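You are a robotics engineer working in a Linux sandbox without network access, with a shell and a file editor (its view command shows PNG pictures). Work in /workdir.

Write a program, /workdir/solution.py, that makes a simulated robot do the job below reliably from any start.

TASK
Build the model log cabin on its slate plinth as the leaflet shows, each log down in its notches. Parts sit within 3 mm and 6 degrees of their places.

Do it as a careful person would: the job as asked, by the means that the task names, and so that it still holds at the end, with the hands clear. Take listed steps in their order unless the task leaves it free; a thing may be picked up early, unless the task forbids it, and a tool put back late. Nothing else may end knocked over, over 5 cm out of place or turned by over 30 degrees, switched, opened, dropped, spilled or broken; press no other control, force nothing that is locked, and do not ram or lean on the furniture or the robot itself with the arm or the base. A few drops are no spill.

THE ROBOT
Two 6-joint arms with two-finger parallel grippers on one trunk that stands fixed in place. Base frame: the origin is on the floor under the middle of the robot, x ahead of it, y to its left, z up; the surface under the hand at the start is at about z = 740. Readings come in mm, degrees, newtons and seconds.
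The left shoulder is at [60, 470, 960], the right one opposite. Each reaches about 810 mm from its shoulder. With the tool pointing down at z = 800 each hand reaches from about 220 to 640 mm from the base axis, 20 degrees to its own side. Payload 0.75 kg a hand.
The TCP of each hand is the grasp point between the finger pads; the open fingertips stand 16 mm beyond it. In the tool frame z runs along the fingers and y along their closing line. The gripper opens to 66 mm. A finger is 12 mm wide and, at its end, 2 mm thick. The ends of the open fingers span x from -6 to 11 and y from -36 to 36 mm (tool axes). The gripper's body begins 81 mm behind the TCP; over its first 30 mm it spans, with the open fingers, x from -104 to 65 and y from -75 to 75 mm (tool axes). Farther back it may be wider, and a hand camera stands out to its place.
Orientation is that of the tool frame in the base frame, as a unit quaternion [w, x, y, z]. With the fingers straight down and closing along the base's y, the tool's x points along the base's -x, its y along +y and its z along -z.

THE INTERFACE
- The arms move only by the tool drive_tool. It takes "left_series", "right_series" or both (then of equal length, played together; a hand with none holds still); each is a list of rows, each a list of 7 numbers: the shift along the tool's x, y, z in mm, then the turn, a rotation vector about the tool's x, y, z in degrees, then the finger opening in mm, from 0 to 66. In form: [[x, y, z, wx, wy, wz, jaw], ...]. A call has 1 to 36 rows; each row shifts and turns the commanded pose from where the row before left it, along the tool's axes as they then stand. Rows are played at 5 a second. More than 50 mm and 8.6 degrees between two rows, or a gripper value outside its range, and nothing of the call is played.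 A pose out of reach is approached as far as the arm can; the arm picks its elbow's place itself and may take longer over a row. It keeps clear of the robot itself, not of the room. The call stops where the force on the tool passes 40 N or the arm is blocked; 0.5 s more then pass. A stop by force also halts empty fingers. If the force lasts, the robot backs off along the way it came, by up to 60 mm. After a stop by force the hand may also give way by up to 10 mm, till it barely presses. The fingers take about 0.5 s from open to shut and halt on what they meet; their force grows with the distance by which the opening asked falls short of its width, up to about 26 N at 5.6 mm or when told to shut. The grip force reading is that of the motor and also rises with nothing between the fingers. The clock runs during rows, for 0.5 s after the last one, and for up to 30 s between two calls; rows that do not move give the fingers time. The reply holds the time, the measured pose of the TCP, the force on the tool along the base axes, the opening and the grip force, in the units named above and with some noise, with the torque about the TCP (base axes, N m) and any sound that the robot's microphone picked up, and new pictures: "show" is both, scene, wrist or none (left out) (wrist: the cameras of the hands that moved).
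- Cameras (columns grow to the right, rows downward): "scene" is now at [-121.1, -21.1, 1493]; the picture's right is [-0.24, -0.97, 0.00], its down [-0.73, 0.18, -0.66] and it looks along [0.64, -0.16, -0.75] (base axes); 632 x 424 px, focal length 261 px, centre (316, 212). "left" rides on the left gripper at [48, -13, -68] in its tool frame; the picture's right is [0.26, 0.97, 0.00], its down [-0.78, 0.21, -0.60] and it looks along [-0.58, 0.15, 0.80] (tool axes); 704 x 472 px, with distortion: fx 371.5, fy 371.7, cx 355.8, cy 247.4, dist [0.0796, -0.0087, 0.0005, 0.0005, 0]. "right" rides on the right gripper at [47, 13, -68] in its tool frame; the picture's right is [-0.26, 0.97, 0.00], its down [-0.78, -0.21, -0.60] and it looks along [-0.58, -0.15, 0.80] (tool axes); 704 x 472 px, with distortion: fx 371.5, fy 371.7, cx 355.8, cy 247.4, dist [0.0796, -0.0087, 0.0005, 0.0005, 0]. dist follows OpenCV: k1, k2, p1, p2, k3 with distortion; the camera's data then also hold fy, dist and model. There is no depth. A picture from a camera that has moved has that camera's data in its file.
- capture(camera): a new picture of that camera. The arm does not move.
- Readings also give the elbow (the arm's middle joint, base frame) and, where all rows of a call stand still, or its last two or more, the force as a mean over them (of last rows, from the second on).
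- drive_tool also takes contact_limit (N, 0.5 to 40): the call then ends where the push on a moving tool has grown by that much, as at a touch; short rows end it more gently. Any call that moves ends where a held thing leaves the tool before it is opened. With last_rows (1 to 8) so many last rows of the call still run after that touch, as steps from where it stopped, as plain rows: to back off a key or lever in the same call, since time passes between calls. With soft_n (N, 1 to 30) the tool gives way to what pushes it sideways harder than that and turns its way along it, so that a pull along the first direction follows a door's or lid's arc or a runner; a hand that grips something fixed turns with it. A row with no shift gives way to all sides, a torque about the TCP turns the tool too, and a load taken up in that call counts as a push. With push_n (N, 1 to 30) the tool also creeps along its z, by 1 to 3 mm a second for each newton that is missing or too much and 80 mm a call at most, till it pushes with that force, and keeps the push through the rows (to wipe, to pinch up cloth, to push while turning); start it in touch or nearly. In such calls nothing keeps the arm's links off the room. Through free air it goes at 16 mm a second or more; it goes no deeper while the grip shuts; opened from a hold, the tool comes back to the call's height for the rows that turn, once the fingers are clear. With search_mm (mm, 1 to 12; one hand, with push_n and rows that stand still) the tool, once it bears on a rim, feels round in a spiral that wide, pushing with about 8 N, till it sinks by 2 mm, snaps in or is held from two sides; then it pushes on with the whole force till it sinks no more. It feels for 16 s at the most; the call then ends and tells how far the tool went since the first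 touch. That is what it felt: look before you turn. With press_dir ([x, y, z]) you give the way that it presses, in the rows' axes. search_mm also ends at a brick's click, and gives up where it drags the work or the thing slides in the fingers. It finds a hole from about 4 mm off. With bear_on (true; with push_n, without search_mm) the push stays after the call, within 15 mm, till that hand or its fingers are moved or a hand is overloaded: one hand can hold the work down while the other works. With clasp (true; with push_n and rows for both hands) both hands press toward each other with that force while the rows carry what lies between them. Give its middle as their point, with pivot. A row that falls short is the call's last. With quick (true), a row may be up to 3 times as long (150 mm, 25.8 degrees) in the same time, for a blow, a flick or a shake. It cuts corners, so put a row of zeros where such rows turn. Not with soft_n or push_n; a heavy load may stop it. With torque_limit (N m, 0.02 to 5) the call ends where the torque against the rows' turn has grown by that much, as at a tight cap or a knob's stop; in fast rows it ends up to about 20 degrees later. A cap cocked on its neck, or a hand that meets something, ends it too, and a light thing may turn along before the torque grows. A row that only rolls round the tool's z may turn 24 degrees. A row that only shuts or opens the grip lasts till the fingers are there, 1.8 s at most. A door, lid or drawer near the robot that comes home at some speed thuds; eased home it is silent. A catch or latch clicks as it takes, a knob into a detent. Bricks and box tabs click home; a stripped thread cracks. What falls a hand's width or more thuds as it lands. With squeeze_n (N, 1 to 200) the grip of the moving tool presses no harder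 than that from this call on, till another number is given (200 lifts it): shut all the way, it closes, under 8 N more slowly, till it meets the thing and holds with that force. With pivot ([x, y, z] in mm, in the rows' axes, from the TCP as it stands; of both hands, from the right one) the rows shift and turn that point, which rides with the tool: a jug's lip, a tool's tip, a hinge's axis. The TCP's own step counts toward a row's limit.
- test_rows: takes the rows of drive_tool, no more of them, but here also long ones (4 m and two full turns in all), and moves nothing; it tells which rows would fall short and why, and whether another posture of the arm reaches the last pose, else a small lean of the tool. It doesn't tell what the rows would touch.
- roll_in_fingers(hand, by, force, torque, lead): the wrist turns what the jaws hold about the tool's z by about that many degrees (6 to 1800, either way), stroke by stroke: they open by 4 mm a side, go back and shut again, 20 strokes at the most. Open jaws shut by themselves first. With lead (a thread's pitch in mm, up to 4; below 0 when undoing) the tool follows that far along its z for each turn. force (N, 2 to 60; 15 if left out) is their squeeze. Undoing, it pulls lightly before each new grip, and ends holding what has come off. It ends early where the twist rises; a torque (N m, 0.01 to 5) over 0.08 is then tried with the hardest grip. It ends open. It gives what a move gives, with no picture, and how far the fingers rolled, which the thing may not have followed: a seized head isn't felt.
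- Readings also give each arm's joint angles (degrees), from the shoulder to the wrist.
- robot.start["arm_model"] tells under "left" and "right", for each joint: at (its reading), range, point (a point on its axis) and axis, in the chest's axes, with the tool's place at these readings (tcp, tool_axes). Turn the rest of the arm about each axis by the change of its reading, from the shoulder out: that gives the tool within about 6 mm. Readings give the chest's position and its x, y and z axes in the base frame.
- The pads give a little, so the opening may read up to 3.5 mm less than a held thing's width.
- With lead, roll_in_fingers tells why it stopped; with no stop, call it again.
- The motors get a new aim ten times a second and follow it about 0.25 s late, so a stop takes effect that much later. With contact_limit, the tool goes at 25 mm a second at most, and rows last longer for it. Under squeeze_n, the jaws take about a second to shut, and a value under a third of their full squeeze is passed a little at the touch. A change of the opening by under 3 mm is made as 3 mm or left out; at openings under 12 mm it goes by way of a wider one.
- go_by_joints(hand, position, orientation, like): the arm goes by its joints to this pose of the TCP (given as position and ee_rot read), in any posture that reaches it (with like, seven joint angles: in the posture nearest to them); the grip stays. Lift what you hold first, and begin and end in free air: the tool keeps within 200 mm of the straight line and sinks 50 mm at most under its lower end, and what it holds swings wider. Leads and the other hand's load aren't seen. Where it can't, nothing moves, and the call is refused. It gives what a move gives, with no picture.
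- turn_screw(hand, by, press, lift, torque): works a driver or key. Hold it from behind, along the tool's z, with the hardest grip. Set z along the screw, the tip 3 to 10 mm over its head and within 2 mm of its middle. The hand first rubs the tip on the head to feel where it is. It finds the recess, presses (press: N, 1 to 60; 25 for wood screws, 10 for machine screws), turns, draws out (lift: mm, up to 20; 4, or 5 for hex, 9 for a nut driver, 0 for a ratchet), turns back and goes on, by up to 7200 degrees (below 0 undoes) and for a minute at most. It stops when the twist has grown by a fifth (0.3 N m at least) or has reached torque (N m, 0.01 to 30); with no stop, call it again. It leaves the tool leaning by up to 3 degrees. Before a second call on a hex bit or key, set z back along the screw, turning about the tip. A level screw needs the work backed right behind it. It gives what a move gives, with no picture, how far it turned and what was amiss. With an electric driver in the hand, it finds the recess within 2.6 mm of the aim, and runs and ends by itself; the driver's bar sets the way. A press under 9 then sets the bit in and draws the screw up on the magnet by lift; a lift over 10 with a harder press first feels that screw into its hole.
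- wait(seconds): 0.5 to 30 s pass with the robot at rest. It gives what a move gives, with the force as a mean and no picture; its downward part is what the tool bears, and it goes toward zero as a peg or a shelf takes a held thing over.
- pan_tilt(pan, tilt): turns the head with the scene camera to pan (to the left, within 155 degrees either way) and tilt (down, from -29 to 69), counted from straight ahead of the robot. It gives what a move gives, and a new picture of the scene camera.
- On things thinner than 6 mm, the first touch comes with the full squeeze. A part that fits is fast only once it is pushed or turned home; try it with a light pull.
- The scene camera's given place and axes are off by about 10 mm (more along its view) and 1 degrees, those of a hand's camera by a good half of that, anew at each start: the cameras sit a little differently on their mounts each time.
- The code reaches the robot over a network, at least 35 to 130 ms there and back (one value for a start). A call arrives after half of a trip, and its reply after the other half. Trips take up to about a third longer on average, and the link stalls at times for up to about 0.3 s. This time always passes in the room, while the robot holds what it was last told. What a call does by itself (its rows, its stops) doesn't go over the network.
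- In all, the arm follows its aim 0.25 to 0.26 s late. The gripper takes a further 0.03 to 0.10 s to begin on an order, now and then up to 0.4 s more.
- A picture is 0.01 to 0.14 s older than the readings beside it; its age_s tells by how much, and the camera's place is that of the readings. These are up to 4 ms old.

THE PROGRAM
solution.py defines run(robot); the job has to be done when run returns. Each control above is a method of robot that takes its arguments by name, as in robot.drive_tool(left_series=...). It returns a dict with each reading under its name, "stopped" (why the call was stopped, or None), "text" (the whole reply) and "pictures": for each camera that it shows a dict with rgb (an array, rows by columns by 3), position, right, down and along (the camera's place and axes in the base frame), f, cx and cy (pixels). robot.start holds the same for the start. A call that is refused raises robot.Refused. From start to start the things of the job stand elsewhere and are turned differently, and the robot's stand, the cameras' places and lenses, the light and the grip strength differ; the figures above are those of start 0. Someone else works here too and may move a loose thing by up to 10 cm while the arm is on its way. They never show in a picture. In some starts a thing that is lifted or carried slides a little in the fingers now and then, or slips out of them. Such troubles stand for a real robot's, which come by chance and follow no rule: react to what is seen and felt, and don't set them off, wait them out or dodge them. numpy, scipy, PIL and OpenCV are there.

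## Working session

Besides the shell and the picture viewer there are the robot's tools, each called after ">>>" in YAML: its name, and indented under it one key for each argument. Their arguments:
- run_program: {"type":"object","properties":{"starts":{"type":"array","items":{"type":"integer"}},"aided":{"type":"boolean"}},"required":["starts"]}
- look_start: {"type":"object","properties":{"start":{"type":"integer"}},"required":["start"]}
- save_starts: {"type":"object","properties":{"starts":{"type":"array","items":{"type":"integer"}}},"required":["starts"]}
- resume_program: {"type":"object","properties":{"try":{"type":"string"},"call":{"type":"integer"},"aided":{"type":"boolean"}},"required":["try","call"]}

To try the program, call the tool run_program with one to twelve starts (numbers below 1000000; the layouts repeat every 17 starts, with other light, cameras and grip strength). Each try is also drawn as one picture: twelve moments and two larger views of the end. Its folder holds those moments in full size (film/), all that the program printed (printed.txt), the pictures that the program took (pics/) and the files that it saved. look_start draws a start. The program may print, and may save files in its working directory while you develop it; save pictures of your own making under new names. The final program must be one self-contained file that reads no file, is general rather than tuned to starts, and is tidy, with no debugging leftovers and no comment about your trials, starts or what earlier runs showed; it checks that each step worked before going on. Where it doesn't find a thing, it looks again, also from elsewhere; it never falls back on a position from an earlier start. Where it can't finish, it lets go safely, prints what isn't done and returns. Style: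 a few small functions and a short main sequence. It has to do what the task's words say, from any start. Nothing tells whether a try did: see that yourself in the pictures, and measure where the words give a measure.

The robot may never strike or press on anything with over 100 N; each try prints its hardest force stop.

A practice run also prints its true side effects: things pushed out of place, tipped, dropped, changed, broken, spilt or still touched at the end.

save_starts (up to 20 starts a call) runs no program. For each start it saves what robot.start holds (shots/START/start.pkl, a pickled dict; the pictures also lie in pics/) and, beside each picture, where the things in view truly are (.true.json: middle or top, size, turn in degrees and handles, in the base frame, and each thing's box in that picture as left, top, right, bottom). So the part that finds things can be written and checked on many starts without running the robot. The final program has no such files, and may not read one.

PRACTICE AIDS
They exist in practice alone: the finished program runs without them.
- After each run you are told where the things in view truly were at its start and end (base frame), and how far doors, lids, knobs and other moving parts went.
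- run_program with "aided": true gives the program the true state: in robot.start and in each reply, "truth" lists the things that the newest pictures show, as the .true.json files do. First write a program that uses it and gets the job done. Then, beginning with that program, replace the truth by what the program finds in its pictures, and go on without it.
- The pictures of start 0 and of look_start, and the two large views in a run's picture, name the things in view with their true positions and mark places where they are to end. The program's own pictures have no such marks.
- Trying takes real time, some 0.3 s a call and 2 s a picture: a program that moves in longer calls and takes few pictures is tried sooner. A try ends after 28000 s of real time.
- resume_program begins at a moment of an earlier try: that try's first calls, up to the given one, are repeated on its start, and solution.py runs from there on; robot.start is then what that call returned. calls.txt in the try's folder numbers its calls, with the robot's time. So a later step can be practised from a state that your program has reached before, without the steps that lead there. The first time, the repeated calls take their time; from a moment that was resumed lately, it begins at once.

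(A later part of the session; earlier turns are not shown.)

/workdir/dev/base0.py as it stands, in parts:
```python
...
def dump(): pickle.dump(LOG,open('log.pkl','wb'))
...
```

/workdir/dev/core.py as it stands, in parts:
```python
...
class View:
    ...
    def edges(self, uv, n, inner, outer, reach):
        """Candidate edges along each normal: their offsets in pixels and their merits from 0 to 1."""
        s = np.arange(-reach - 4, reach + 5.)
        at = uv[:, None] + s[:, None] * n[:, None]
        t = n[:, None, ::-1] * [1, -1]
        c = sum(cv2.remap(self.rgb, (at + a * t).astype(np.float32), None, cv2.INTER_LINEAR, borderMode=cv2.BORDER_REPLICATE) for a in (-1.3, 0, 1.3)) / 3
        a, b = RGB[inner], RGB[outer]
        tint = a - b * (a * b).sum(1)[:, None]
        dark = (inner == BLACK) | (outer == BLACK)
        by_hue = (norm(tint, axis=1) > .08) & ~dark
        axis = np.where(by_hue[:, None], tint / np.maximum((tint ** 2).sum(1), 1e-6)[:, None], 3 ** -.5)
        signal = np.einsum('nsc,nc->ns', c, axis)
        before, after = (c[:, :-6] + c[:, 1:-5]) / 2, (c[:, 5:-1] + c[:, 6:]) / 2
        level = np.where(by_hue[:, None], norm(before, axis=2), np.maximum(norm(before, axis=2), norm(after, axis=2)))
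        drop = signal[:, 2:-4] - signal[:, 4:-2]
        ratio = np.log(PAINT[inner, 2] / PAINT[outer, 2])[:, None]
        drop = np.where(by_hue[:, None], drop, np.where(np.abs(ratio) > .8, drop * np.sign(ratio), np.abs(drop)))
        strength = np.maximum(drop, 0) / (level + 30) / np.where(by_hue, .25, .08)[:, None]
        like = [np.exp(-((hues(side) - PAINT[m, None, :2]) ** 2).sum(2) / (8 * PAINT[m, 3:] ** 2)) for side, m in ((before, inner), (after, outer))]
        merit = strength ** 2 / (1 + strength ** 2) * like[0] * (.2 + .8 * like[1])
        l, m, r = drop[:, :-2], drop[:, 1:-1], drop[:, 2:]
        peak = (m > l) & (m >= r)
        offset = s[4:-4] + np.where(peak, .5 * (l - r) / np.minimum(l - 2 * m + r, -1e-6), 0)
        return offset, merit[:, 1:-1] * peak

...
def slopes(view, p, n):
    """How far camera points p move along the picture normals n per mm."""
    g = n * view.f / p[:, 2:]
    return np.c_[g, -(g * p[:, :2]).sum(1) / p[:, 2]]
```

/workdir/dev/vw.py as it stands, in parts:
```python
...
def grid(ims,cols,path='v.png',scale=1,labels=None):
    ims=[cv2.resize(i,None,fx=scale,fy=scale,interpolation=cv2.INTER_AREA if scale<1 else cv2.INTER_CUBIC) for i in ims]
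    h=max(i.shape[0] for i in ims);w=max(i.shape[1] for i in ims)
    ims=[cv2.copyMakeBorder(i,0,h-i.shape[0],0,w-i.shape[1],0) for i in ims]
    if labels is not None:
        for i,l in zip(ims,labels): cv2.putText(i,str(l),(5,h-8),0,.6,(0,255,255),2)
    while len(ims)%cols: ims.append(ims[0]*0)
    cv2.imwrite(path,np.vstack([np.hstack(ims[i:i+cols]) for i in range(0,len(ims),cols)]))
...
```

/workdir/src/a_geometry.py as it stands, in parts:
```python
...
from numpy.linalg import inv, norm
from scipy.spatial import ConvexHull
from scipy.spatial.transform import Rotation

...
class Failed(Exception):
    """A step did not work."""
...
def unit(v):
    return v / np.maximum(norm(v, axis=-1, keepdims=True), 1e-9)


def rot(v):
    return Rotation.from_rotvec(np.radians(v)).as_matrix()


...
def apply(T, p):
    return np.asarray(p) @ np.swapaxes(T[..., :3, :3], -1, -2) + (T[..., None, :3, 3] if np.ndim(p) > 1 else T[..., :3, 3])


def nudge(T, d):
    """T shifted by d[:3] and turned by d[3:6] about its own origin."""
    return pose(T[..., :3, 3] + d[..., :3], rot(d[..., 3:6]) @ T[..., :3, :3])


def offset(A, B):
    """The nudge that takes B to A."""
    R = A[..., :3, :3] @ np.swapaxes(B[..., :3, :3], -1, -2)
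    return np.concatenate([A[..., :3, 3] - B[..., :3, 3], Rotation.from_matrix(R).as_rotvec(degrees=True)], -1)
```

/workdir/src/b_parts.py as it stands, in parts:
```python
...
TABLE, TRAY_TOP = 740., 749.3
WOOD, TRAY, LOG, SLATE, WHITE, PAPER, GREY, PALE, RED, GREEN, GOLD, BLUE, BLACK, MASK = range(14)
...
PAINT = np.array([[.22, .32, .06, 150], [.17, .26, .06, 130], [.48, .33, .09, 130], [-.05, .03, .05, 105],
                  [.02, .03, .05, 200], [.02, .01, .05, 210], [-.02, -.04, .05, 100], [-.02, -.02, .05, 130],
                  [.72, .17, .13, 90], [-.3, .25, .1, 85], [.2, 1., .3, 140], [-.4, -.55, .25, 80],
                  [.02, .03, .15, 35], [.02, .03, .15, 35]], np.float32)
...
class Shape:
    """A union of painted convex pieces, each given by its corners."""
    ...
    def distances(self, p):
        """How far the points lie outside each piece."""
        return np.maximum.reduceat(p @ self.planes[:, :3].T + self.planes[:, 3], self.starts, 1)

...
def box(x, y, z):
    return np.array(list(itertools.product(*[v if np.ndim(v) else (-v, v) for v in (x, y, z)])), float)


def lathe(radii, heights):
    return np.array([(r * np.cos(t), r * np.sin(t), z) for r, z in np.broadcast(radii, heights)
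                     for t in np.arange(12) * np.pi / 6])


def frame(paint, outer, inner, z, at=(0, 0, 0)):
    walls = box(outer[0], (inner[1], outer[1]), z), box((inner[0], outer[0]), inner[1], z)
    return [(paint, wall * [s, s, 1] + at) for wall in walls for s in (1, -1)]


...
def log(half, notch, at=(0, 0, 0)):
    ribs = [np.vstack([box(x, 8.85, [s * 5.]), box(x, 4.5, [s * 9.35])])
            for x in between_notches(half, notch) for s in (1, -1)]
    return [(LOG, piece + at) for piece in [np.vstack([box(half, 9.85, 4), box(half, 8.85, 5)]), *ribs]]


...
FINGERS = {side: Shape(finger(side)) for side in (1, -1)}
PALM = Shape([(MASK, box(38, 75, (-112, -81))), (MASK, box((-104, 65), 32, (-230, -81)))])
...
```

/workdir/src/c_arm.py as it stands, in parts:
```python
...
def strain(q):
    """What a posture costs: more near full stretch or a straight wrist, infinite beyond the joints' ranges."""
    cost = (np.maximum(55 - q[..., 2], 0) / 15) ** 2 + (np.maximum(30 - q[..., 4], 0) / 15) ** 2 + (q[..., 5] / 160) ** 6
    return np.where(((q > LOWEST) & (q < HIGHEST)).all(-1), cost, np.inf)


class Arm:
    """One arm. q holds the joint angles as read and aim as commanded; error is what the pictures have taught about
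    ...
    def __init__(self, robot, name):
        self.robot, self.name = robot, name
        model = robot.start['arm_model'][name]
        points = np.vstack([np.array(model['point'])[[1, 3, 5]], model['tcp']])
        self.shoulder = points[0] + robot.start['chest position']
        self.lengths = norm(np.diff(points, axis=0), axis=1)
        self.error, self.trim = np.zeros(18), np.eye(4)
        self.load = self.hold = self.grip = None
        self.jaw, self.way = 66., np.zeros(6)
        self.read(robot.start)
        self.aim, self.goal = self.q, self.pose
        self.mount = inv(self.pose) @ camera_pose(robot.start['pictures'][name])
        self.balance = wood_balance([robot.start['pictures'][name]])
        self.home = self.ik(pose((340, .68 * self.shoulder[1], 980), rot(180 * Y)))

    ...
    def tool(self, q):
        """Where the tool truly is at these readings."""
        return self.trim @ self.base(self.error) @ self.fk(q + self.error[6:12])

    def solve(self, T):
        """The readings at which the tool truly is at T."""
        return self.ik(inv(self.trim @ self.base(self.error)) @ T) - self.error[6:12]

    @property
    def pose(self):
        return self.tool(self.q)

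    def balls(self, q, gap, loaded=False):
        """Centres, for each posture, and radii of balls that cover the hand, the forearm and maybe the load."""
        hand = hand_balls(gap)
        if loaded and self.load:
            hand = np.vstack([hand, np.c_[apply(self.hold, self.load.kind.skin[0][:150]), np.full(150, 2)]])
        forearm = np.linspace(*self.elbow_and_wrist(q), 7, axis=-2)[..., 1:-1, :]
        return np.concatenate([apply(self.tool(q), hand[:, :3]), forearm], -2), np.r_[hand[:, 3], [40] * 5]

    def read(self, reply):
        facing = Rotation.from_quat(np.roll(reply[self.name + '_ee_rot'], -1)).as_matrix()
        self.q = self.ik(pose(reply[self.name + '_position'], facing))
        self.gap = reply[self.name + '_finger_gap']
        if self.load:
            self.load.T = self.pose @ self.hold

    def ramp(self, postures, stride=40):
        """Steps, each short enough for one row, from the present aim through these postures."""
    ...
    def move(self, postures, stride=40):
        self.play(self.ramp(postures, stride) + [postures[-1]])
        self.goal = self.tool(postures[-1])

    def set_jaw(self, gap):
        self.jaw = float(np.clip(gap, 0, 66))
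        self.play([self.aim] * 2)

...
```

```bash
cd /workdir/src && cat > d_pictures.py <<'E'


# ---------------------------------------------------------------- pictures

TINTS = unit(np.exp(PAINT[:, [0, 0, 1]] * [1, 0, -1]))
STEADY = [.5, .5, .5, .15, .15, .15]  # how far a calibrated camera may be from where it is reckoned
ARM_DOUBT = [15, 15, 15, 1, 1, 1, .1, 3, 3, 3, 3, 3, .3, .3, .3, .4, .4, .3]
RANDOM = np.random.default_rng(0)


class Thing:
    """Something on the table, at pose T."""

    def __init__(self, kind, T):
        self.kind, self.T, self.error = kind, T, np.zeros(6)

    @property
    def middle(self):
        return apply(self.T, (self.kind.low + self.kind.high) / 2)

    def distance(self, points, far=60):
        """How far the points are from it; beyond far, only roughly."""
        p = apply(inv(self.T), points).astype(np.float32)
        d = np.maximum(self.kind.low - p, p - self.kind.high).max(-1)
        d[d < far] = np.maximum(d[d < far], self.kind.distances(p[d < far]).min(1))
        return d


def camera_pose(picture):
    axes = np.array([picture['right'], picture['down'], picture['along']]).T
    return pose(picture['position'], Rotation.from_matrix(axes).as_matrix())


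def hues(rgb):
    level = np.log(np.maximum(rgb, 0) + 4)
    return level[..., :2] - level[..., 1:]


def wood_balance(pictures):
    """Gains for red, green and blue that give the table its usual colour."""
    rgb = np.vstack([cv2.blur(p['rgb'].astype(np.float32), (3, 3))[::2, ::2] for p in pictures])
    rgb = rgb[(rgb[..., 0] > 70) & (rgb[..., 0] < 245)]
    hue, mode = hues(rgb), np.array([.23, .35])
    for radius in (.12, .1, .08, .06, .05, .04, .04, .04):
        wood = norm(hue - mode, axis=1) < radius
        mode = hue[wood].mean(0)
    gains = np.exp([PAINT[WOOD, 0] - mode[0], 0, mode[1] - PAINT[WOOD, 1]])
    return (gains * PAINT[WOOD, 3] / np.median(rgb[wood, 0] * gains[0])).astype(np.float32)


def cast(scene, rays):
    """Depth, paint and normal of what the rays meet first among (shape, pose in the camera's frame) pairs."""
    depth, paint, normal = np.full(len(rays), 1e4), np.full(len(rays), WOOD), np.zeros((len(rays), 3))
    for shape, T in scene:
        corners = apply(T, shape.corners)
        flat = corners[:, :2] / np.maximum(corners[:, 2:], .1)
        k = np.flatnonzero(((rays[:, :2] > flat.min(0)) & (rays[:, :2] < flat.max(0))).all(1))
        if len(k) and corners[:, 2].max() > 5:
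            d, m, n = shape.cast(T, rays[k])
            nearer = d < depth[k]
            depth[k[nearer]], paint[k[nearer]], normal[k[nearer]] = d[nearer], m[nearer], n[nearer]
    return depth, paint, normal


class View:
    """A hand camera's picture without its distortion and colour cast. error is how far the camera was from where it
    is reckoned, and by how many pixels outlines look swollen."""

    def __init__(self, picture, arm, other):
        self.arm, self.q, self.tool, self.load, self.error = arm, arm.q, arm.pose, arm.load, np.zeros(7)
        self.f, self.centre = np.array([picture['f'], picture['fy']]), np.array([picture['cx'], picture['cy']]) - .5
        self.size = picture['rgb'].shape[1::-1]
        K = np.c_[np.diag([*self.f, 0])[:, :2], [*self.centre, 1]]
        maps = cv2.initUndistortRectifyMap(K, np.array(picture['dist']), None, K, self.size, cv2.CV_32F)
        self.rgb = cv2.remap(picture['rgb'] * arm.balance, *maps, cv2.INTER_CUBIC, borderMode=cv2.BORDER_REPLICATE)
        inside = cv2.remap(np.ones(self.size[::-1], np.uint8), *maps, cv2.INTER_NEAREST)
        self.valid = cv2.erode(inside, np.ones((9, 9)), borderValue=0) > 0
        self.fingers, self.neighbour = ([Thing(FINGERS[s], a.pose @ pose(s * a.gap / 2 * Y)) for s in FINGERS]
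                                        for a in (arm, other))
        self.neighbour.append(Thing(PALM, other.pose))

    @property
    def T(self):
        return nudge(self.arm.camera(self.q, self.arm.error), self.error)

    def rides(self, thing):
        return thing is self.load or thing in self.fingers

    def scene(self, things):
        """Shape and pose in the camera's frame for these things and for the hands."""
        into = inv(self.T), inv(self.tool @ self.arm.eye)
        return {t: (t.kind, into[self.rides(t)] @ t.T) for t in [*things, *self.fingers, *self.neighbour]}

    def pixels(self, p):
        return p[..., :2] / np.maximum(p[..., 2:], 1e-3) * self.f + self.centre

    def rays(self, uv):
        return np.c_[(uv - self.centre) / self.f, np.ones(len(uv))]

    def at(self, image, uv):
        """Looks pixels up in an image that covers the picture at any scale."""
        k = np.clip((uv + .5) * (image.shape[1] / self.size[0]), 0, [image.shape[1] - 1, image.shape[0] - 1]).astype(int)
        return image[k[..., 1], k[..., 0]]

    @cached_property
    def likeness(self):
        """For each pixel, at half scale, the paints that it could show, as bits."""
        rgb = cv2.resize(cv2.GaussianBlur(self.rgb, (0, 0), .8), None, fx=.5, fy=.5, interpolation=cv2.INTER_AREA)
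        off = norm(hues(rgb)[..., None, :] - PAINT[:, :2], axis=-1) / PAINT[:, 2]
        cost = off ** 2 / 2 + 2 * np.log(PAINT[:, 2])
        light = rgb.max(2, keepdims=True) / PAINT[:, 3]
        like = (cost < cost[..., :BLACK].min(2, keepdims=True) + 1.5) & (off < 4) & (light > .25)
        like[..., TRAY] &= (cost[..., TRAY] < cost[..., WOOD]) & (light[..., TRAY] < 1.3)
        like[..., [WHITE, PAPER]] &= light[..., [WHITE, PAPER]] > .6
        like[..., [SLATE, GREY]] &= light[..., [SLATE, GREY]] < 1.5
        like[..., BLACK] = light[..., BLACK] < 2
        return like @ (1 << np.arange(len(PAINT)))

    def outline(self, thing, scene):
        """Where the thing's edges should show: points in the camera's frame, outward normals in the picture, and the
        paints inside and outside."""
        shape, T = scene[thing]
        points, ways = apply(T, shape.edges[0]), shape.edges[1] @ T[:3, :3].T
        k = np.flatnonzero((points[:, 2] > 20) & (points[:, 2] < 520) & self.at(self.valid, self.pixels(points)))
        k = k[cast(scene.values() if len(k) else [], points[k] / points[k, 2:])[0] > points[k, 2] - .5]
        points, uv = points[k], self.pixels(points[k])
        along = self.pixels(points + ways[k]) - uv
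        out = unit(along[:, ::-1] * [1, -1])
        probes = cast(scene.values() if len(k) else [], self.rays(np.vstack([uv + s * out for s in (-.3, .3, -2.5, 2.5)])))
        depth, paint, normal = (np.array(np.split(a, 4)) for a in probes)
        same = paint[0] == paint[1]
        level = (normal[[0, 0, 1]] * normal[[1, 2, 3]]).sum(2) > .8
        faint = same & (level[0] & (np.abs(depth[0] - depth[1]) < 4) | ~level[1] | ~level[2])
        good = (~faint & (paint[:2] == paint[2:]).all(0) & (paint != MASK).all(0)
                & (norm(along, axis=1) * points[:, 2] > .3 * self.f[0]))
        flip = depth[1] < depth[0]
        out[flip] *= -1
        return points[good], out[good], *np.where(flip, paint[1::-1], paint[:2])[:, good]

    def edges(self, uv, out, inner, outer, reach):
        """The best edges between these paints along each normal: offsets in pixels and merits from 0 to 1."""
        steps = np.arange(-reach - 4, reach + 5.)
        line, across = uv[:, None] + steps[:, None] * out[:, None], out[:, None, ::-1] * [1, -1]
        rgb = sum(cv2.remap(self.rgb, (line + s * across).astype(np.float32), None, cv2.INTER_LINEAR,
                            borderMode=cv2.BORDER_REPLICATE) for s in (-1.3, 0, 1.3)) / 3
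        tint = TINTS[inner] - TINTS[outer] * (TINTS[inner] * TINTS[outer]).sum(1, keepdims=True)
        by_hue = ((norm(tint, axis=1) > .08) & (inner != BLACK) & (outer != BLACK))[:, None]
        axis = np.where(by_hue, tint / np.maximum((tint ** 2).sum(1, keepdims=True), 1e-6), 3 ** -.5)
        signal = np.einsum('nsc,nc->ns', rgb, axis)
        inside, outside = (rgb[:, :-6] + rgb[:, 1:-5]) / 2, (rgb[:, 5:-1] + rgb[:, 6:]) / 2
        light = np.maximum(norm(inside, axis=2), norm(outside, axis=2) * ~by_hue)
        drop, contrast = signal[:, 2:-4] - signal[:, 4:-2], np.log(PAINT[inner, 3:] / PAINT[outer, 3:])
        drop = np.where(by_hue, drop, np.where(np.abs(contrast) > .8, drop * np.sign(contrast), np.abs(drop)))
        strength = (np.maximum(drop, 0) / (light + 30) / np.where(by_hue, .25, .08)) ** 2
        like = [np.exp(-((hues(side) - PAINT[m, None, :2]) ** 2).sum(2) / (8 * PAINT[m, 2:3] ** 2))
                for side, m in ((inside, inner), (outside, outer))]
        left, middle, right = drop[:, :-2], drop[:, 1:-1], drop[:, 2:]
        peak = (middle > left) & (middle >= right)
        merit = (strength / (1 + strength) * like[0] * (.2 + .8 * like[1]))[:, 1:-1] * peak
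        offsets = steps[4:-4] + peak * .5 * (left - right) / np.minimum(left - 2 * middle + right, -1e-6)
        best = np.argsort(-merit, axis=1)[:, :4]
        return np.take_along_axis(offsets, best, 1), np.take_along_axis(merit, best, 1)


class Sighting:
    """The edges found near a thing's outline in one view, and how the outline moves with each unknown."""

    def __init__(self, view, thing, scene, reach):
        points, out, inner, outer = view.outline(thing, scene)
        self.view, self.thing, self.clear = view, thing, inner != outer
        if self.clear.sum() < 4:
            return
        self.offsets, self.merits = view.edges(view.pixels(points), out, inner, outer, reach)
        self.offsets -= view.error[6] * self.clear[:, None]
        camera = thing.T @ inv(scene[thing][1])
        slope = out * view.f / points[:, 2:]
        slope = np.c_[slope, -(slope * points[:, :2]).sum(1) / points[:, 2]] @ camera[:3, :3].T
        own, seen = (np.c_[slope, np.radians(np.cross(apply(camera, points) - T[:3, 3], slope))] for T in (thing.T, camera))
        self.slopes = {thing: own, view: np.c_[-seen * (not view.rides(thing)), self.clear]}

    def match(self, expected, width):
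        """Blends the edges near the expected offsets; returns the offsets found and how sure each is."""
        weights = self.merits * np.exp(-(self.offsets - expected[:, None]) ** 2 / (2 * width ** 2))
        total = weights.sum(1)
        return (weights * self.offsets).sum(1) / (total + 1e-9), total / (total + .15)


def doubt(spread, axes=np.eye(3)):
    """The weight matrix for errors of this spread; the first six are shifts along and turns about these axes."""
    into = np.eye(len(spread))
    into[:6, :6] = np.kron(np.eye(2), axes)
    return into @ np.diag(np.power(spread, -2.)) @ into.T


def fit(views, things, unknowns, passes, only=None):
    """Corrects the unknowns (things, views or arms, each with its doubt) so that the things' outlines fall on edges in
    the views. Each pass is a series of ever narrower search widths. Returns, for each thing, the share of its outline
    that was found and how many points that outline had."""
    ends = np.cumsum([len(u.error) for u in unknowns])
    columns = {u: np.arange(end - len(u.error), end) for u, end in zip(unknowns, ends)}
    for thing in things:
        thing.error = np.zeros(6)
    for widths in passes:
        sightings = sight(views, things, only or things, int(2.5 * widths[0] + 2))
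        for s in sightings:
            used = [u for u in s.slopes if u in unknowns]
            s.columns = np.concatenate([np.zeros(0, int), *(columns[u] for u in used)])
            s.J = np.hstack([np.zeros((len(s.clear), 0)), *(s.slopes[u] for u in used)])
        step = solve_edges(sightings, block_diag(*unknowns.values()), np.concatenate([u.error for u in unknowns]), widths)
        for u in unknowns:
            u.error = u.error + step[columns[u]]
            if isinstance(u, Thing):
                u.T = nudge(u.T, step[columns[u]])
    found = {thing: [] for thing in things}
    for s in sightings:
        found[s.thing] += list(s.match(s.J @ step[s.columns], 1.5)[1][s.clear])
    return {thing: (sum(sure) / max(len(sure), 1), len(sure)) for thing, sure in found.items()}


def sight(views, things, wanted, reach):
    sightings = []
    for view in views:
        scene, arm = view.scene(things), view.arm
        sway = 100 * offset(arm.camera(view.q, arm.error + .01 * np.eye(18)), arm.camera(view.q, arm.error))
        for s in (Sighting(view, thing, scene, reach) for thing in wanted):
            if s.clear.sum() >= 4:
                s.slopes[arm] = s.slopes[view][:, :6] @ sway.T
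                sightings.append(s)
    return sightings


def solve_edges(sightings, prior, errors, widths):
    step = np.zeros(len(errors))
    for width in np.repeat(widths, 4):
        H, pull = prior.copy(), -prior @ errors
        for s in sightings:
            found, sure = s.match(s.J @ step[s.columns], width)
            weighted = s.J.T * sure * np.where(s.clear, 1, .3 * (width < 3)) / (2 * width) ** 2
            H[np.ix_(s.columns, s.columns)] += weighted @ s.J
            pull[s.columns] += weighted @ found
        step = np.linalg.solve(H, pull)
    return step


def climb(score, poses, spreads):
    """Random search for the best-scoring pose, starting from these."""
    for spread in spreads:
        best = poses[np.argsort(-score(poses))[:8]]
        poses = np.concatenate([best, nudge(np.resize(best, (120, 4, 4)), RANDOM.normal(0, spread, (120, 6)))])
    return poses[score(poses).argmax()]


class Canvas:
    """A view's colours, set against what the known things would show there."""

    def __init__(self, view, things):
        self.view, self.T = view, view.T
        self.grid = np.dstack(np.meshgrid(*(np.arange(1.5, n, 4) for n in view.size)))
        self.rays = view.rays(self.grid.reshape(-1, 2))
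        depth, paint, _ = cast(view.scene(things).values(), self.rays)
        self.depth = depth.reshape(self.grid.shape[:2]) * view.at(view.valid, self.grid)
        self.paint = paint.reshape(self.depth.shape)

    def add(self, thing):
        depth, paint, _ = cast([(thing.kind, inv(self.T) @ thing.T)], self.rays)
        nearer = depth < self.depth.ravel()
        self.depth.ravel()[nearer], self.paint.ravel()[nearer] = depth[nearer], paint[nearer]

    def blobs(self, paint):
        """Patches of this paint over the work area that nothing known accounts for, each as rays in the base frame."""
        rays = self.rays @ self.T[:3, :3].T
        spots = self.spots(rays, TABLE + 30)
        ahead = (rays[:, 2] < -.2) & (spots[:, 0] > 170) & (spots[:, 0] < 800) & (np.abs(spots[:, 1]) < 850)
        known = cv2.dilate((self.paint == paint).astype(np.uint8), np.ones((3, 3))) > 0
        free = ~known & (self.depth > 110) & (self.paint != PAPER) & ahead.reshape(known.shape)
        count, labels = cv2.connectedComponents((free & self.view.at(self.view.likeness, self.grid) >> paint).astype(np.uint8), connectivity=4)
        return [rays[labels.ravel() == k] for k in 1 + np.argsort(-np.bincount(labels.ravel(), minlength=count)[1:])[:8]]

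    def spots(self, rays, height):
        return self.T[:3, 3] + rays * ((height - self.T[2, 3]) / np.minimum(rays[..., 2], -1e-3))[..., None]

    def votes(self, kind, poses, count=90):
        """For each pose of the kind, how much of its surface shows in the right and in a wrong colour."""
        points, normals, paints = (a[:count] for a in kind.skin)
        T = inv(self.T) @ poses
        p = apply(T, points)
        uv = self.view.pixels(p)
        facing = np.maximum(-(unit(p) * (normals @ np.swapaxes(T[:, :3, :3], 1, 2))).sum(2), 0)
        facing *= (p[..., 2] > 10) & (p[..., 2] < self.view.at(self.depth, uv) + 6)
        right = self.view.at(self.view.likeness, uv) >> paints & 1
        return (facing * right * (self.view.at(self.paint, uv) != paints)).mean(1), (facing * (1 - right)).mean(1)
E
sed -i 's/^from scipy.spatial import ConvexHull$/from scipy.linalg import block_diag\nfrom scipy.spatial import ConvexHull/' a_geometry.py
python - <<'E'
s=open('c_arm.py').read()
s=s.replace('''    @property
    def pose(self):''','''    @property
    def eye(self):
        return nudge(np.eye(4), self.error[12:]) @ self.mount

    @property
    def pose(self):''')
open('c_arm.py','w').write(s)
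E
cat > e_bench.py <<'E'


# ---------------------------------------------------------------- the bench: what is known, and moving about in it

ROOM = [Thing(Shape([(WOOD, box(2000, 2000, (0, TABLE)))]), np.eye(4)),
        Thing(Shape([(MASK, box((-400, 152), 800, (0, 835))),
                     *((MASK, lathe(r, (835, z)) + (60, y, 0)) for y in (470, -470) for r, z in ((104, 846), (66, 915)))]), np.eye(4))]
UNSEEN = Thing(Shape([(MASK, box(2000, 2000, (0, 880))), (MASK, box((560, 2000), 2000, (0, 1030)))]), np.eye(4))
GAZES = [(lean, rot(rot(way * Z) @ (lean * X)) @ rot(spin * Z) @ rot(180 * Y)) for spin in range(0, 360, 30)
         for lean, way in [(0, 0), *itertools.product((20, 40), range(0, 360, 45))]]


class Bench:
    """The two arms and the things known to be on the table; built maps the parts in the cabin to their seats."""

    def __init__(self, robot):
        self.robot, self.arms = robot, [Arm(robot, 'right'), Arm(robot, 'left')]
        self.things, self.built, self.room = [], {}, [*ROOM, UNSEEN]

    def other(self, arm):
        return self.arms[arm is self.arms[0]]

    def all(self, kind):
        return [thing for thing in self.things if thing.kind is kind]

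    def gaps(self, arm, q, jaw, loaded=False, ignore=()):
        """For each posture, how far the arm stays from each thing."""
        centres, radii = arm.balls(q, jaw, loaded)
        return np.stack([(thing.distance(centres, radii + 15) - radii).min(-1) for thing in self.things + self.room
                         if thing is not arm.load and thing not in ignore], -1)

    def leeway(self, arm, q):
        """For each posture, how far the arm and its load stay from the nearest thing or from the other arm."""
        other = self.other(arm)
        apart = between(*arm.balls(q, arm.jaw, True), *other.balls(other.q, other.gap, True))
        return np.minimum(self.gaps(arm, q, arm.jaw, True).min(-1), apart)

    def route(self, arm, goal):
        """Postures that lead to the goal with room to spare, as low as may be."""
        up = np.array([0, -1, 0, 0, 1, 0])
        ways = [[arm.aim + rise * up, *by, goal + rise * up, goal] for by in ([], [arm.home]) for rise in (0, 5, 10, 16, 24, 34)]
        need = min(14, self.leeway(arm, np.array([arm.aim, goal])).min() - 1)
        for way in ways:
            if self.leeway(arm, np.array(arm.ramp(way, 15))).min() > need:
                return way
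        raise Failed(f'no clear way for the {arm.name} arm')

    def travel(self, arm, goal):
        """Moves an arm to a posture; the other one goes home first if it is in the way."""
        other = self.other(arm)
        near = between(*arm.balls(np.linspace(arm.aim, goal, 8), 66), *other.balls(other.q, 66)).min() < 90
        if near and not other.load and norm(other.aim - other.home) > 1:
            other.move(self.route(other, other.home))
        arm.move(self.route(arm, goal))

    def snap(self, arm):
        reply = self.robot.capture(camera=arm.name)
        return View(reply['pictures'][arm.name], arm, self.other(arm))

    def viewpoint(self, arm, target, distance, side):
        """The cost and posture of the best look at the target from that far, as nearly as may be from that side."""
        leans, turns = map(np.array, zip(*GAZES))
        sight_line = arm.eye[:3, :3] @ unit(np.array([0, -.27, 1]))
        q = arm.solve(pose(target - turns @ (arm.eye[:3, 3] + distance * sight_line), turns))
        cost = (strain(q) / 2 + leans / 25 + np.abs(q - arm.q).max(1) / 300
                + 25 * (1 + turns @ sight_line @ unit(np.asarray(side))))
        k = np.argsort(cost)[:80]
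        cost[k] += 100 * (self.gaps(arm, q[k], 66, True).min(1) < 16)
        return cost[k].min(), q[k[cost[k].argmin()]]

    def look(self, target, distance, side, arms=None):
        """A list with one view of the target, or with none if no arm gets there."""
        (cost, q), arm = min(((self.viewpoint(a, target, distance, side), a) for a in arms or self.arms), key=lambda o: o[0][0])
        if cost > 100:
            return []
        arm.jaw = arm.jaw if arm.load else 66.
        self.travel(arm, q)
        return [self.snap(arm)]


def between(centres, radii, other_centres, other_radii):
    """The least distance between two sets of balls; the first may be a stack of sets."""
    d = cdist(centres.reshape(-1, 3), other_centres) - other_radii
    return (d.min(1).reshape(centres.shape[:-1]) - radii).min(-1)


def side(bearing, slant=22):
    return rot(bearing * Z) @ rot(slant * Y) @ Z
E
sed -i 's/^from scipy.spatial.transform/from scipy.spatial.distance import cdist\nfrom scipy.spatial.transform/' a_geometry.py
cat > x_rec.py <<'E'


import pickle, time, os, traceback
np.set_printoptions(suppress=True, linewidth=200, precision=2)
_OUT = None
def P(*a):
    global _OUT
    _OUT = _OUT or open('out.txt', 'w')
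    print(*a, file=_OUT, flush=True)
class Rec:
    n = 0
    def __init__(s, robot):
        s.r = robot; s.start = robot.start; s.Refused = robot.Refused; s.f = open('rec.pkl', 'wb'); s.put('start', {}, s.start)
    def put(s, name, k, r):
        r = dict(r); r['pictures'] = {c: dict(p, rgb=cv2.imencode('.png', p['rgb'])[1]) for c, p in r.get('pictures', {}).items()}
        pickle.dump((name, k, r), s.f); s.f.flush()
    def __getattr__(s, name):
        def call(**k):
            r = getattr(s.r, name)(**k); Rec.n += 1; Rec.last = r; s.put(name, k, r); return r
        return call
E
cat > x_exp6.py <<'E'
def run(robot):
    robot=Rec(robot);b=Bench(robot);R,L=b.arms
    c=np.array([x['centre'] for x in robot.start['truth'] if 'plinth' in x['name']][0],float) if isinstance(robot.start['truth'],list) else P(robot.start['truth'])
    for a in (L,R):
        a.move([a.home]);b.snap(a);a.set_jaw(30);b.snap(a)
    P(Rec.last.keys())
    for arm,d,dist,bs in((R,(0,0,0),320,(180,270,0,90)),(R,(-30,-310,0),350,(90,0,270,180)),(R,(-30,200,0),330,(210,300)),(L,(0,60,0),380,(90,135,180)),(L,(-20,330,0),350,(180,90,0,270))):
        for x in bs:
            t=time.process_time();v=b.look(c+d,dist,side(x),[arm]);P(arm.name,d,x,len(v),arm.q,arm.pose[:3,3],time.process_time()-t)
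E
cat a_geometry.py b_parts.py c_arm.py d_pictures.py e_bench.py x_rec.py x_exp6.py > ../solution.py
cat > ../dev/fake.py <<'E'
import sys,pickle,json,os;sys.path.insert(0,'/workdir')
import solution as S,numpy as np
class Fake:
    Refused=KeyError
    def __init__(s,n):
        s.start=pickle.load(open(f'/workdir/shots/{n}/start.pkl','rb'));s.start['truth']=json.load(open(f'/workdir/shots/{n}/pics/000_scene.true.json'))['things']
        s.r=dict(s.start);s.T={h:S.pose(s.r[h+'_position'],S.Rotation.from_quat(np.roll(s.r[h+'_ee_rot'],-1)).as_matrix()) for h in('left','right')}
    def drive_tool(s,**k):
        for h in s.T:
            for row in k.get(h+'_series',[]):
                assert np.linalg.norm(row[:3])<=50 and np.linalg.norm(row[3:6])<=8.6,row
                s.T[h]=s.T[h]@S.pose(row[:3],S.rot(row[3:6]));s.r[h+'_finger_gap']=row[6]
            s.r[h+'_position']=s.T[h][:3,3];s.r[h+'_ee_rot']=np.roll(S.Rotation.from_matrix(s.T[h][:3,:3]).as_quat(),1)
        return dict(s.r)
    def capture(s,camera): return dict(s.r)
if __name__=='__main__':
    os.chdir('/tmp');S.run(Fake(int(sys.argv[1])));print(open('out.txt').read())
E
time python ../dev/fake.py 13
```

```text
dict_keys(['stopped', 'text', 'time', 'left_position', 'left_ee_rot', 'left_wrist_force', 'left_ft_torque', 'left_finger_gap', 'left_grip_force', 'left_joint angles', 'left_elbow', 'right_position', 'right_ee_rot', 'right_wrist_force', 'right_ft_torque', 'right_finger_gap', 'right_grip_force', 'right_joint angles', 'right_elbow', 'chest position', 'chest axes', 'head pan, tilt', 'pictures', 'arm_model', 'truth'])
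right (0, 0, 0) 180 1 [43.34 15.86 87.38  0.   76.76 43.34] [ 333.25 -212.04  985.8 ] 0.07341234900000004
right (0, 0, 0) 270 1 [ 28.75  14.13  89.58   0.    76.29 -61.25] [ 381.04 -293.75  985.8 ] 0.07484848
right (0, 0, 0) 0 1 [  29.07   32.11   64.31    0.     83.58 -150.93] [ 462.75 -245.96  985.8 ] 0.0757565790000001
right (0, 0, 0) 90 1 [ 43.64  28.44  69.88   0.    81.67 103.64] [ 380.32 -164.45  985.8 ] 0.07654058099999994
right (-30, -310, 0) 90 1 [  1.19  -1.48 101.53   0.    79.95  61.19] [ 347.46 -463.81 1013.7 ] 0.07388605899999989
right (-30, -310, 0) 0 1 [ -7.24  16.88  80.65   0.    82.48 142.76] [ 443.19 -518.46 1013.7 ] 0.07045112600000003
right (-30, -310, 0) 270 1 [ -26.65    5.03   94.81    0.     80.16 -116.65] [ 348.19 -614.39 1013.7 ] 0.07108075599999997
right (-30, -310, 0) 180 1 [-21.09  -8.75 108.13   0.    80.62 -51.09] [ 292.81 -559.54 1013.7 ] 0.07324400899999994
right (-30, 200, 0) 210 1 [56.53 33.54 60.31  0.   86.15 -3.47] [318.34 -79.19 995.1 ] 0.08159059099999988
right (-30, 200, 0) 300 1 [ 48.78  39.74  50.33   0.    89.93 -71.22] [386.63 -97.1  995.1 ] 0.08178107099999998
left (0, 60, 0) 90 1 [-60.56  41.23  47.33   5.53  72.19  58.64] [ 354.92  -14.89 1009.83] 0.11769937499999994
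left (0, 60, 0) 135 1 [-60.9   45.26  39.15  -9.79  78.12 -30.36] [ 310.98  -48.86 1016.86] 0.08267629200000015
left (0, 60, 0) 180 1 [ -80.2    42.6    52.74   27.44   53.54 -150.53] [ 236.95 -118.99 1004.17] 0.0803129709999999
left (-20, 330, 0) 180 1 [-58.21  31.07  60.44   0.    88.5  -58.21] [ 301.29   81.11 1014.37] 0.07665763799999992
left (-20, 330, 0) 90 1 [-44.46  22.85  72.45   0.    84.7   45.54] [ 358.11  177.71 1014.37] 0.07081543600000018
left (-20, 330, 0) 0 1 [-39.95  38.08  49.37   0.    92.55 110.05] [ 434.49  156.59 1014.37] 0.06738720599999981
left (-20, 330, 0) 270 1 [-58.39  40.73  45.     0.    94.27 -88.39] [ 321.51   45.42 1014.37] 0.07213513800000015

real	0m2.227s
user	0m2.264s
sys	0m0.111s
```

```bash
cd /workdir/src && python - <<'E'
s=open('x_exp6.py').read()
s=s.replace("for x in bs:","for i,x in enumerate(bs):").replace("side(x)","side(x,22+20*(i%2))")
open('x_exp6.py','w').write(s)
E
cat a_geometry.py b_parts.py c_arm.py d_pictures.py e_bench.py x_rec.py x_exp6.py > ../solution.py; python ../dev/fake.py 10 | tail -17 | cut -c1-110
```

```text
right (0, 0, 0) 270 1 [  4.81  20.53  90.7   21.49  68.47 -93.11] [ 445.64 -369.27  950.02] 0.0800305800000000
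right (0, 0, 0) 0 1 [  42.44   38.25   55.67  -20.05   85.44 -136.06] [ 469.02 -188.53  991.84] 0.079624420000
right (0, 0, 0) 90 1 [38.43 38.41 54.23 -0.   87.36 98.43] [ 443.74 -165.65  986.01] 0.08058403199999997
right (-30, -310, 0) 90 1 [ 0.81 10.26 88.79 -0.   80.95 60.81] [ 410.82 -465.04 1013.92] 0.07949517100000003
right (-30, -310, 0) 0 1 [   4.7    25.33   70.73  -19.98   85.91 -143.52] [ 487.82 -503.18 1017.  ] 0.0799537
right (-30, -310, 0) 270 1 [ -22.42   16.     81.71   -0.     82.29 -112.42] [ 412.86 -615.51 1013.92] 0.07749
right (-30, -310, 0) 180 1 [-32.12 -22.51 128.36  12.43  57.63 -67.26] [ 273.69 -561.18  972.78] 0.07676313900
right (-30, 200, 0) 210 1 [50.35 42.31 45.98 -0.   91.71 -9.65] [382.82 -80.6  995.31] 0.07925684
right (-30, 200, 0) 300 1 [ 30.06  31.82  72.53  18.83  66.49 -96.12] [ 451.23 -175.3   957.72] 0.075792687999
left (0, 60, 0) 90 1 [-48.13  42.58  50.35 -30.08  58.86 -68.85] [ 398.19  -35.59 1016.77] 0.10801337299999991
left (0, 60, 0) 135 1 [-64.13  44.48  44.79   6.77  71.87  -5.17] [332.82 -41.03 994.26] 0.07225500699999987
left (0, 60, 0) 180 1 [ -73.21   46.49   45.93   22.29   53.25 -141.12] [ 301.54 -120.13 1004.75] 0.0728085890
left (-20, 330, 0) 180 1 [-48.87  32.45  58.26  -0.    89.29 -18.87] [ 365.35  120.41 1014.5 ] 0.0702501289999
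left (-20, 330, 0) 90 1 [-21.41  19.33  87.74 -20.28  66.73  75.66] [421.35 260.04 972.78] 0.06810909500000006
left (-20, 330, 0) 0 1 [ -35.35   39.37   47.47  -16.38   81.62 -124.6 ] [ 462.65  116.1  1025.17] 0.067179786
left (-20, 330, 0) 270 1 [ -61.26   43.24   44.65   17.6    82.54 -152.09] [ 373.33   23.41 1006.03] 0.0656557
```

>>> run_program:
  starts: [3,6,8,10,11,13]
  aided: true

```text
start 3: the program ran to its end; ended at 80 s after 43 calls; force stops 0; side effects: none; picture: runs/009_start3/film.png
truly, at the start (base frame, mm): cabin plinth middle [379.0, -323.0, 757.0], turned -91.0 degrees; short log middle [227.0, -555.0, 759.0], turned -92.0 degrees; long log middle [225.0, 40.0, 759.0], turned -89.0 degrees; short log middle [279.0, -556.0, 759.0], turned -92.0 degrees; long log middle [277.0, 42.0, 759.0], turned -89.0 degrees; short log middle [331.0, -558.0, 759.0], turned -92.0 degrees; long log middle [332.0, 24.0, 759.0], turned 99.0 degrees; short log middle [382.0, -559.0, 759.0], turned -92.0 degrees; long log middle [381.0, 44.0, 759.0], turned -89.0 degrees; short log middle [434.0, -561.0, 759.0], turned -92.0 degrees; long log middle [433.0, 45.0, 759.0], turned -89.0 degrees; short log middle [486.0, -562.0, 759.0], turned -92.0 degrees; long log middle [537.0, 57.0, 750.0], turned 92.0 degrees; gable middle [222.0, -709.0, 772.0], turned -92.0 degrees; gable middle [274.0, -710.0, 772.0], turned -92.0 degrees; long log middle [358.0, -79.0, 759.0], turned 1.0 degrees
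truly, at the end (base frame, mm): cabin plinth middle [379.0, -323.0, 757.0], turned -91.0 degrees; short log middle [227.0, -555.0, 759.0], turned -92.0 degrees; long log middle [225.0, 40.0, 759.0], turned -89.0 degrees; short log middle [279.0, -556.0, 759.0], turned -92.0 degrees; long log middle [277.0, 42.0, 759.0], turned -89.0 degrees; short log middle [331.0, -558.0, 759.0], turned -92.0 degrees; long log middle [332.0, 24.0, 759.0], turned 99.0 degrees; short log middle [382.0, -559.0, 759.0], turned -92.0 degrees; long log middle [381.0, 44.0, 759.0], turned -89.0 degrees; short log middle [434.0, -561.0, 759.0], turned -92.0 degrees; long log middle [433.0, 45.0, 759.0], turned -89.0 degrees; short log middle [486.0, -562.0, 759.0], turned -92.0 degrees; long log middle [537.0, 57.0, 750.0], turned 92.0 degrees; gable middle [222.0, -709.0, 772.0], turned -92.0 degrees; gable middle [274.0, -710.0, 772.0], turned -92.0 degrees; long log middle [358.0, -79.0, 759.0], turned 1.0 degrees

start 6: the program ran to its end; ended at 87 s after 44 calls; force stops 0; side effects: none; picture: runs/009_start6/film.png
truly, at the start (base frame, mm): cabin plinth middle [404.0, -131.0, 757.0], turned 86.0 degrees; short log middle [274.0, -352.0, 759.0], turned -88.0 degrees; long log middle [271.0, 278.0, 759.0], turned -94.0 degrees; short log middle [326.0, -350.0, 759.0], turned -88.0 degrees; long log middle [312.0, 330.0, 759.0], turned 83.0 degrees; short log middle [378.0, -348.0, 759.0], turned -88.0 degrees; long log middle [375.0, 270.0, 759.0], turned -94.0 degrees; short log middle [430.0, -347.0, 759.0], turned -88.0 degrees; long log middle [426.0, 266.0, 759.0], turned -94.0 degrees; short log middle [482.0, -345.0, 759.0], turned -88.0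 degrees; long log middle [478.0, 262.0, 759.0], turned -94.0 degrees; short log middle [534.0, -343.0, 759.0], turned -88.0 degrees; long log middle [576.0, 310.0, 757.0], turned -63.0 degrees; gable middle [280.0, -506.0, 772.0], turned -88.0 degrees; gable middle [332.0, -504.0, 772.0], turned -88.0 degrees; long log middle [391.0, 146.0, 759.0], turned -4.0 degrees
truly, at the end (base frame, mm): cabin plinth middle [404.0, -131.0, 757.0], turned 86.0 degrees; short log middle [274.0, -352.0, 759.0], turned -88.0 degrees; long log middle [271.0, 278.0, 759.0], turned -94.0 degrees; short log middle [326.0, -350.0, 759.0], turned -88.0 degrees; long log middle [312.0, 330.0, 759.0], turned 83.0 degrees; short log middle [378.0, -348.0, 759.0], turned -88.0 degrees; long log middle [375.0, 270.0, 759.0], turned -94.0 degrees; short log middle [430.0, -347.0, 759.0], turned -88.0 degrees; long log middle [426.0, 266.0, 759.0], turned -94.0 degrees; short log middle [482.0, -345.0, 759.0], turned -88.0 degrees; long log middle [478.0, 262.0, 759.0], turned -94.0 degrees; short log middle [534.0, -343.0, 759.0], turned -88.0 degrees; long log middle [576.0, 310.0, 757.0], turned -63.0 degrees; gable middle [280.0, -506.0, 772.0], turned -88.0 degrees; gable middle [332.0, -504.0, 772.0], turned -88.0 degrees; long log middle [391.0, 146.0, 759.0], turned -4.0 degrees

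start 8: the program ran to its end; ended at 87 s after 43 calls; force stops 0; side effects: none; picture: runs/009_start8/film.png
truly, at the start (base frame, mm): cabin plinth middle [415.0, -318.0, 757.0], turned -81.0 degrees; short log middle [244.0, -471.0, 759.0], turned -87.0 degrees; long log middle [211.0, 63.0, 759.0], turned -90.0 degrees; short log middle [282.0, -538.0, 759.0], turned -90.0 degrees; long log middle [263.0, 63.0, 759.0], turned -90.0 degrees; short log middle [334.0, -538.0, 759.0], turned -90.0 degrees; long log middle [315.0, 63.0, 759.0], turned -90.0 degrees; short log middle [386.0, -538.0, 759.0], turned -90.0 degrees; long log middle [367.0, 62.0, 759.0], turned -90.0 degrees; short log middle [438.0, -538.0, 759.0], turned -90.0 degrees; long log middle [419.0, 62.0, 759.0], turned -90.0 degrees; short log middle [490.0, -538.0, 759.0], turned -90.0 degrees; long log middle [480.0, 130.0, 759.0], turned -78.0 degrees; gable middle [230.0, -692.0, 772.0], turned -90.0 degrees; gable middle [311.0, -686.0, 772.0], turned 82.0 degrees; long log middle [295.0, -59.0, 759.0], turned 2.0 degrees
truly, at the end (base frame, mm): cabin plinth middle [415.0, -318.0, 757.0], turned -81.0 degrees; short log middle [244.0, -471.0, 759.0], turned -87.0 degrees; long log middle [211.0, 63.0, 759.0], turned -90.0 degrees; short log middle [282.0, -538.0, 759.0], turned -90.0 degrees; long log middle [263.0, 63.0, 759.0], turned -90.0 degrees; short log middle [334.0, -538.0, 759.0], turned -90.0 degrees; long log middle [315.0, 63.0, 759.0], turned -90.0 degrees; short log middle [386.0, -538.0, 759.0], turned -90.0 degrees; long log middle [367.0, 62.0, 759.0], turned -90.0 degrees; short log middle [438.0, -538.0, 759.0], turned -90.0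 degrees; long log middle [419.0, 62.0, 759.0], turned -90.0 degrees; short log middle [490.0, -538.0, 759.0], turned -90.0 degrees; long log middle [480.0, 130.0, 759.0], turned -78.0 degrees; gable middle [230.0, -692.0, 772.0], turned -90.0 degrees; gable middle [311.0, -686.0, 772.0], turned 82.0 degrees; long log middle [295.0, -59.0, 759.0], turned 2.0 degrees

start 10: the program ran to its end; ended at 81 s after 43 calls; force stops 0; side effects: none; picture: runs/009_start10/film.png
truly, at the start (base frame, mm): cabin plinth middle [462.0, -230.0, 757.0], turned -92.0 degrees; short log middle [326.0, -445.0, 759.0], turned -91.0 degrees; long log middle [327.0, 143.0, 759.0], turned -89.0 degrees; short log middle [378.0, -446.0, 759.0], turned -91.0 degrees; long log middle [379.0, 144.0, 759.0], turned -89.0 degrees; short log middle [430.0, -447.0, 759.0], turned -91.0 degrees; long log middle [431.0, 144.0, 759.0], turned -89.0 degrees; short log middle [482.0, -449.0, 759.0], turned -91.0 degrees; long log middle [483.0, 145.0, 759.0], turned -89.0 degrees; short log middle [534.0, -450.0, 759.0], turned -91.0 degrees; long log middle [524.0, 175.0, 759.0], turned 90.0 degrees; short log middle [586.0, -451.0, 759.0], turned -91.0 degrees; long log middle [587.0, 146.0, 759.0], turned -89.0 degrees; gable middle [323.0, -599.0, 772.0], turned -91.0 degrees; gable middle [375.0, -600.0, 772.0], turned -91.0 degrees; long log middle [486.0, 10.0, 759.0], turned -173.0 degrees
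truly, at the end (base frame, mm): cabin plinth middle [462.0, -230.0, 757.0], turned -92.0 degrees; short log middle [326.0, -445.0, 759.0], turned -91.0 degrees; long log middle [327.0, 143.0, 759.0], turned -89.0 degrees; short log middle [378.0, -446.0, 759.0], turned -91.0 degrees; long log middle [379.0, 144.0, 759.0], turned -89.0 degrees; short log middle [430.0, -447.0, 759.0], turned -91.0 degrees; long log middle [431.0, 144.0, 759.0], turned -89.0 degrees; short log middle [482.0, -449.0, 759.0], turned -91.0 degrees; long log middle [483.0, 145.0, 759.0], turned -89.0 degrees; short log middle [534.0, -450.0, 759.0], turned -91.0 degrees; long log middle [524.0, 175.0, 759.0], turned 90.0 degrees; short log middle [586.0, -451.0, 759.0], turned -91.0 degrees; long log middle [587.0, 146.0, 759.0], turned -89.0 degrees; gable middle [323.0, -599.0, 772.0], turned -91.0 degrees; gable middle [375.0, -600.0, 772.0], turned -91.0 degrees; long log middle [486.0, 10.0, 759.0], turned -173.0 degrees

start 11: the program ran to its end; ended at 82 s after 44 calls; force stops 0; side effects: none; picture: runs/009_start11/film.png
truly, at the start (base frame, mm): cabin plinth middle [409.0, -223.0, 757.0], turned -169.0 degrees; short log middle [280.0, -438.0, 759.0], turned -90.0 degrees; long log middle [262.0, 171.0, 759.0], turned -90.0 degrees; short log middle [332.0, -438.0, 759.0], turned -90.0 degrees; long log middle [314.0, 171.0, 759.0], turned -90.0 degrees; short log middle [384.0, -438.0, 759.0], turned -90.0 degrees; long log middle [366.0, 170.0, 759.0], turned -90.0 degrees; short log middle [436.0, -438.0, 759.0], turned -90.0 degrees; long log middle [418.0, 170.0, 759.0], turned -90.0 degrees; short log middle [488.0, -438.0, 759.0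], turned -90.0 degrees; long log middle [470.0, 170.0, 759.0], turned -90.0 degrees; short log middle [540.0, -438.0, 759.0], turned -90.0 degrees; long log middle [580.0, 166.0, 750.0], turned 82.0 degrees; gable middle [280.0, -592.0, 772.0], turned -90.0 degrees; gable middle [332.0, -592.0, 772.0], turned -90.0 degrees; long log middle [391.0, 48.0, 759.0], turned 0.0 degrees
truly, at the end (base frame, mm): cabin plinth middle [409.0, -223.0, 757.0], turned -169.0 degrees; short log middle [280.0, -438.0, 759.0], turned -90.0 degrees; long log middle [262.0, 171.0, 759.0], turned -90.0 degrees; short log middle [332.0, -438.0, 759.0], turned -90.0 degrees; long log middle [314.0, 171.0, 759.0], turned -90.0 degrees; short log middle [384.0, -438.0, 759.0], turned -90.0 degrees; long log middle [366.0, 170.0, 759.0], turned -90.0 degrees; short log middle [436.0, -438.0, 759.0], turned -90.0 degrees; long log middle [418.0, 170.0, 759.0], turned -90.0 degrees; short log middle [488.0, -438.0, 759.0], turned -90.0 degrees; long log middle [470.0, 170.0, 759.0], turned -90.0 degrees; short log middle [540.0, -438.0, 759.0], turned -90.0 degrees; long log middle [580.0, 166.0, 750.0], turned 82.0 degrees; gable middle [280.0, -592.0, 772.0], turned -90.0 degrees; gable middle [332.0, -592.0, 772.0], turned -90.0 degrees; long log middle [391.0, 48.0, 759.0], turned 0.0 degrees

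start 13: the program ran to its end; ended at 84 s after 43 calls; force stops 0; side effects: none; picture: runs/009_start13/film.png
truly, at the start (base frame, mm): cabin plinth middle [398.0, -229.0, 757.0], turned -91.0 degrees; short log middle [230.0, -438.0, 759.0], turned -90.0 degrees; long log middle [210.0, 176.0, 759.0], turned -91.0 degrees; short log middle [282.0, -438.0, 759.0], turned -90.0 degrees; long log middle [263.0, 218.0, 759.0], turned 100.0 degrees; short log middle [334.0, -438.0, 759.0], turned -90.0 degrees; long log middle [314.0, 174.0, 759.0], turned -91.0 degrees; short log middle [386.0, -438.0, 759.0], turned -90.0 degrees; long log middle [366.0, 173.0, 759.0], turned -91.0 degrees; short log middle [438.0, -438.0, 759.0], turned -90.0 degrees; long log middle [418.0, 172.0, 759.0], turned -91.0 degrees; short log middle [490.0, -438.0, 759.0], turned -90.0 degrees; long log middle [470.0, 171.0, 759.0], turned -91.0 degrees; gable middle [230.0, -592.0, 772.0], turned -90.0 degrees; gable middle [282.0, -592.0, 772.0], turned -90.0 degrees; long log middle [381.0, 50.0, 759.0], turned 172.0 degrees
truly, at the end (base frame, mm): cabin plinth middle [398.0, -229.0, 757.0], turned -91.0 degrees; short log middle [230.0, -438.0, 759.0], turned -90.0 degrees; long log middle [210.0, 176.0, 759.0], turned -91.0 degrees; short log middle [282.0, -438.0, 759.0], turned -90.0 degrees; long log middle [263.0, 218.0, 759.0], turned 100.0 degrees; short log middle [334.0, -438.0, 759.0], turned -90.0 degrees; long log middle [314.0, 174.0, 759.0], turned -91.0 degrees; short log middle [386.0, -438.0, 759.0], turned -90.0 degrees; long log middle [366.0, 173.0, 759.0], turned -91.0 degrees; short log middle [438.0, -438.0, 759.0],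 turned -90.0 degrees; long log middle [418.0, 172.0, 759.0], turned -91.0 degrees; short log middle [490.0, -438.0, 759.0], turned -90.0 degrees; long log middle [470.0, 171.0, 759.0], turned -91.0 degrees; gable middle [230.0, -592.0, 772.0], turned -90.0 degrees; gable middle [282.0, -592.0, 772.0], turned -90.0 degrees; long log middle [381.0, 50.0, 759.0], turned 172.0 degrees
```

```bash
ls /workdir/runs
```

```text
002_start1
003_start0
004_start0
005_start0
005_start1
006_start1
007_start0
008_start0
009_start10
009_start11
009_start13
009_start3
009_start6
009_start8
```

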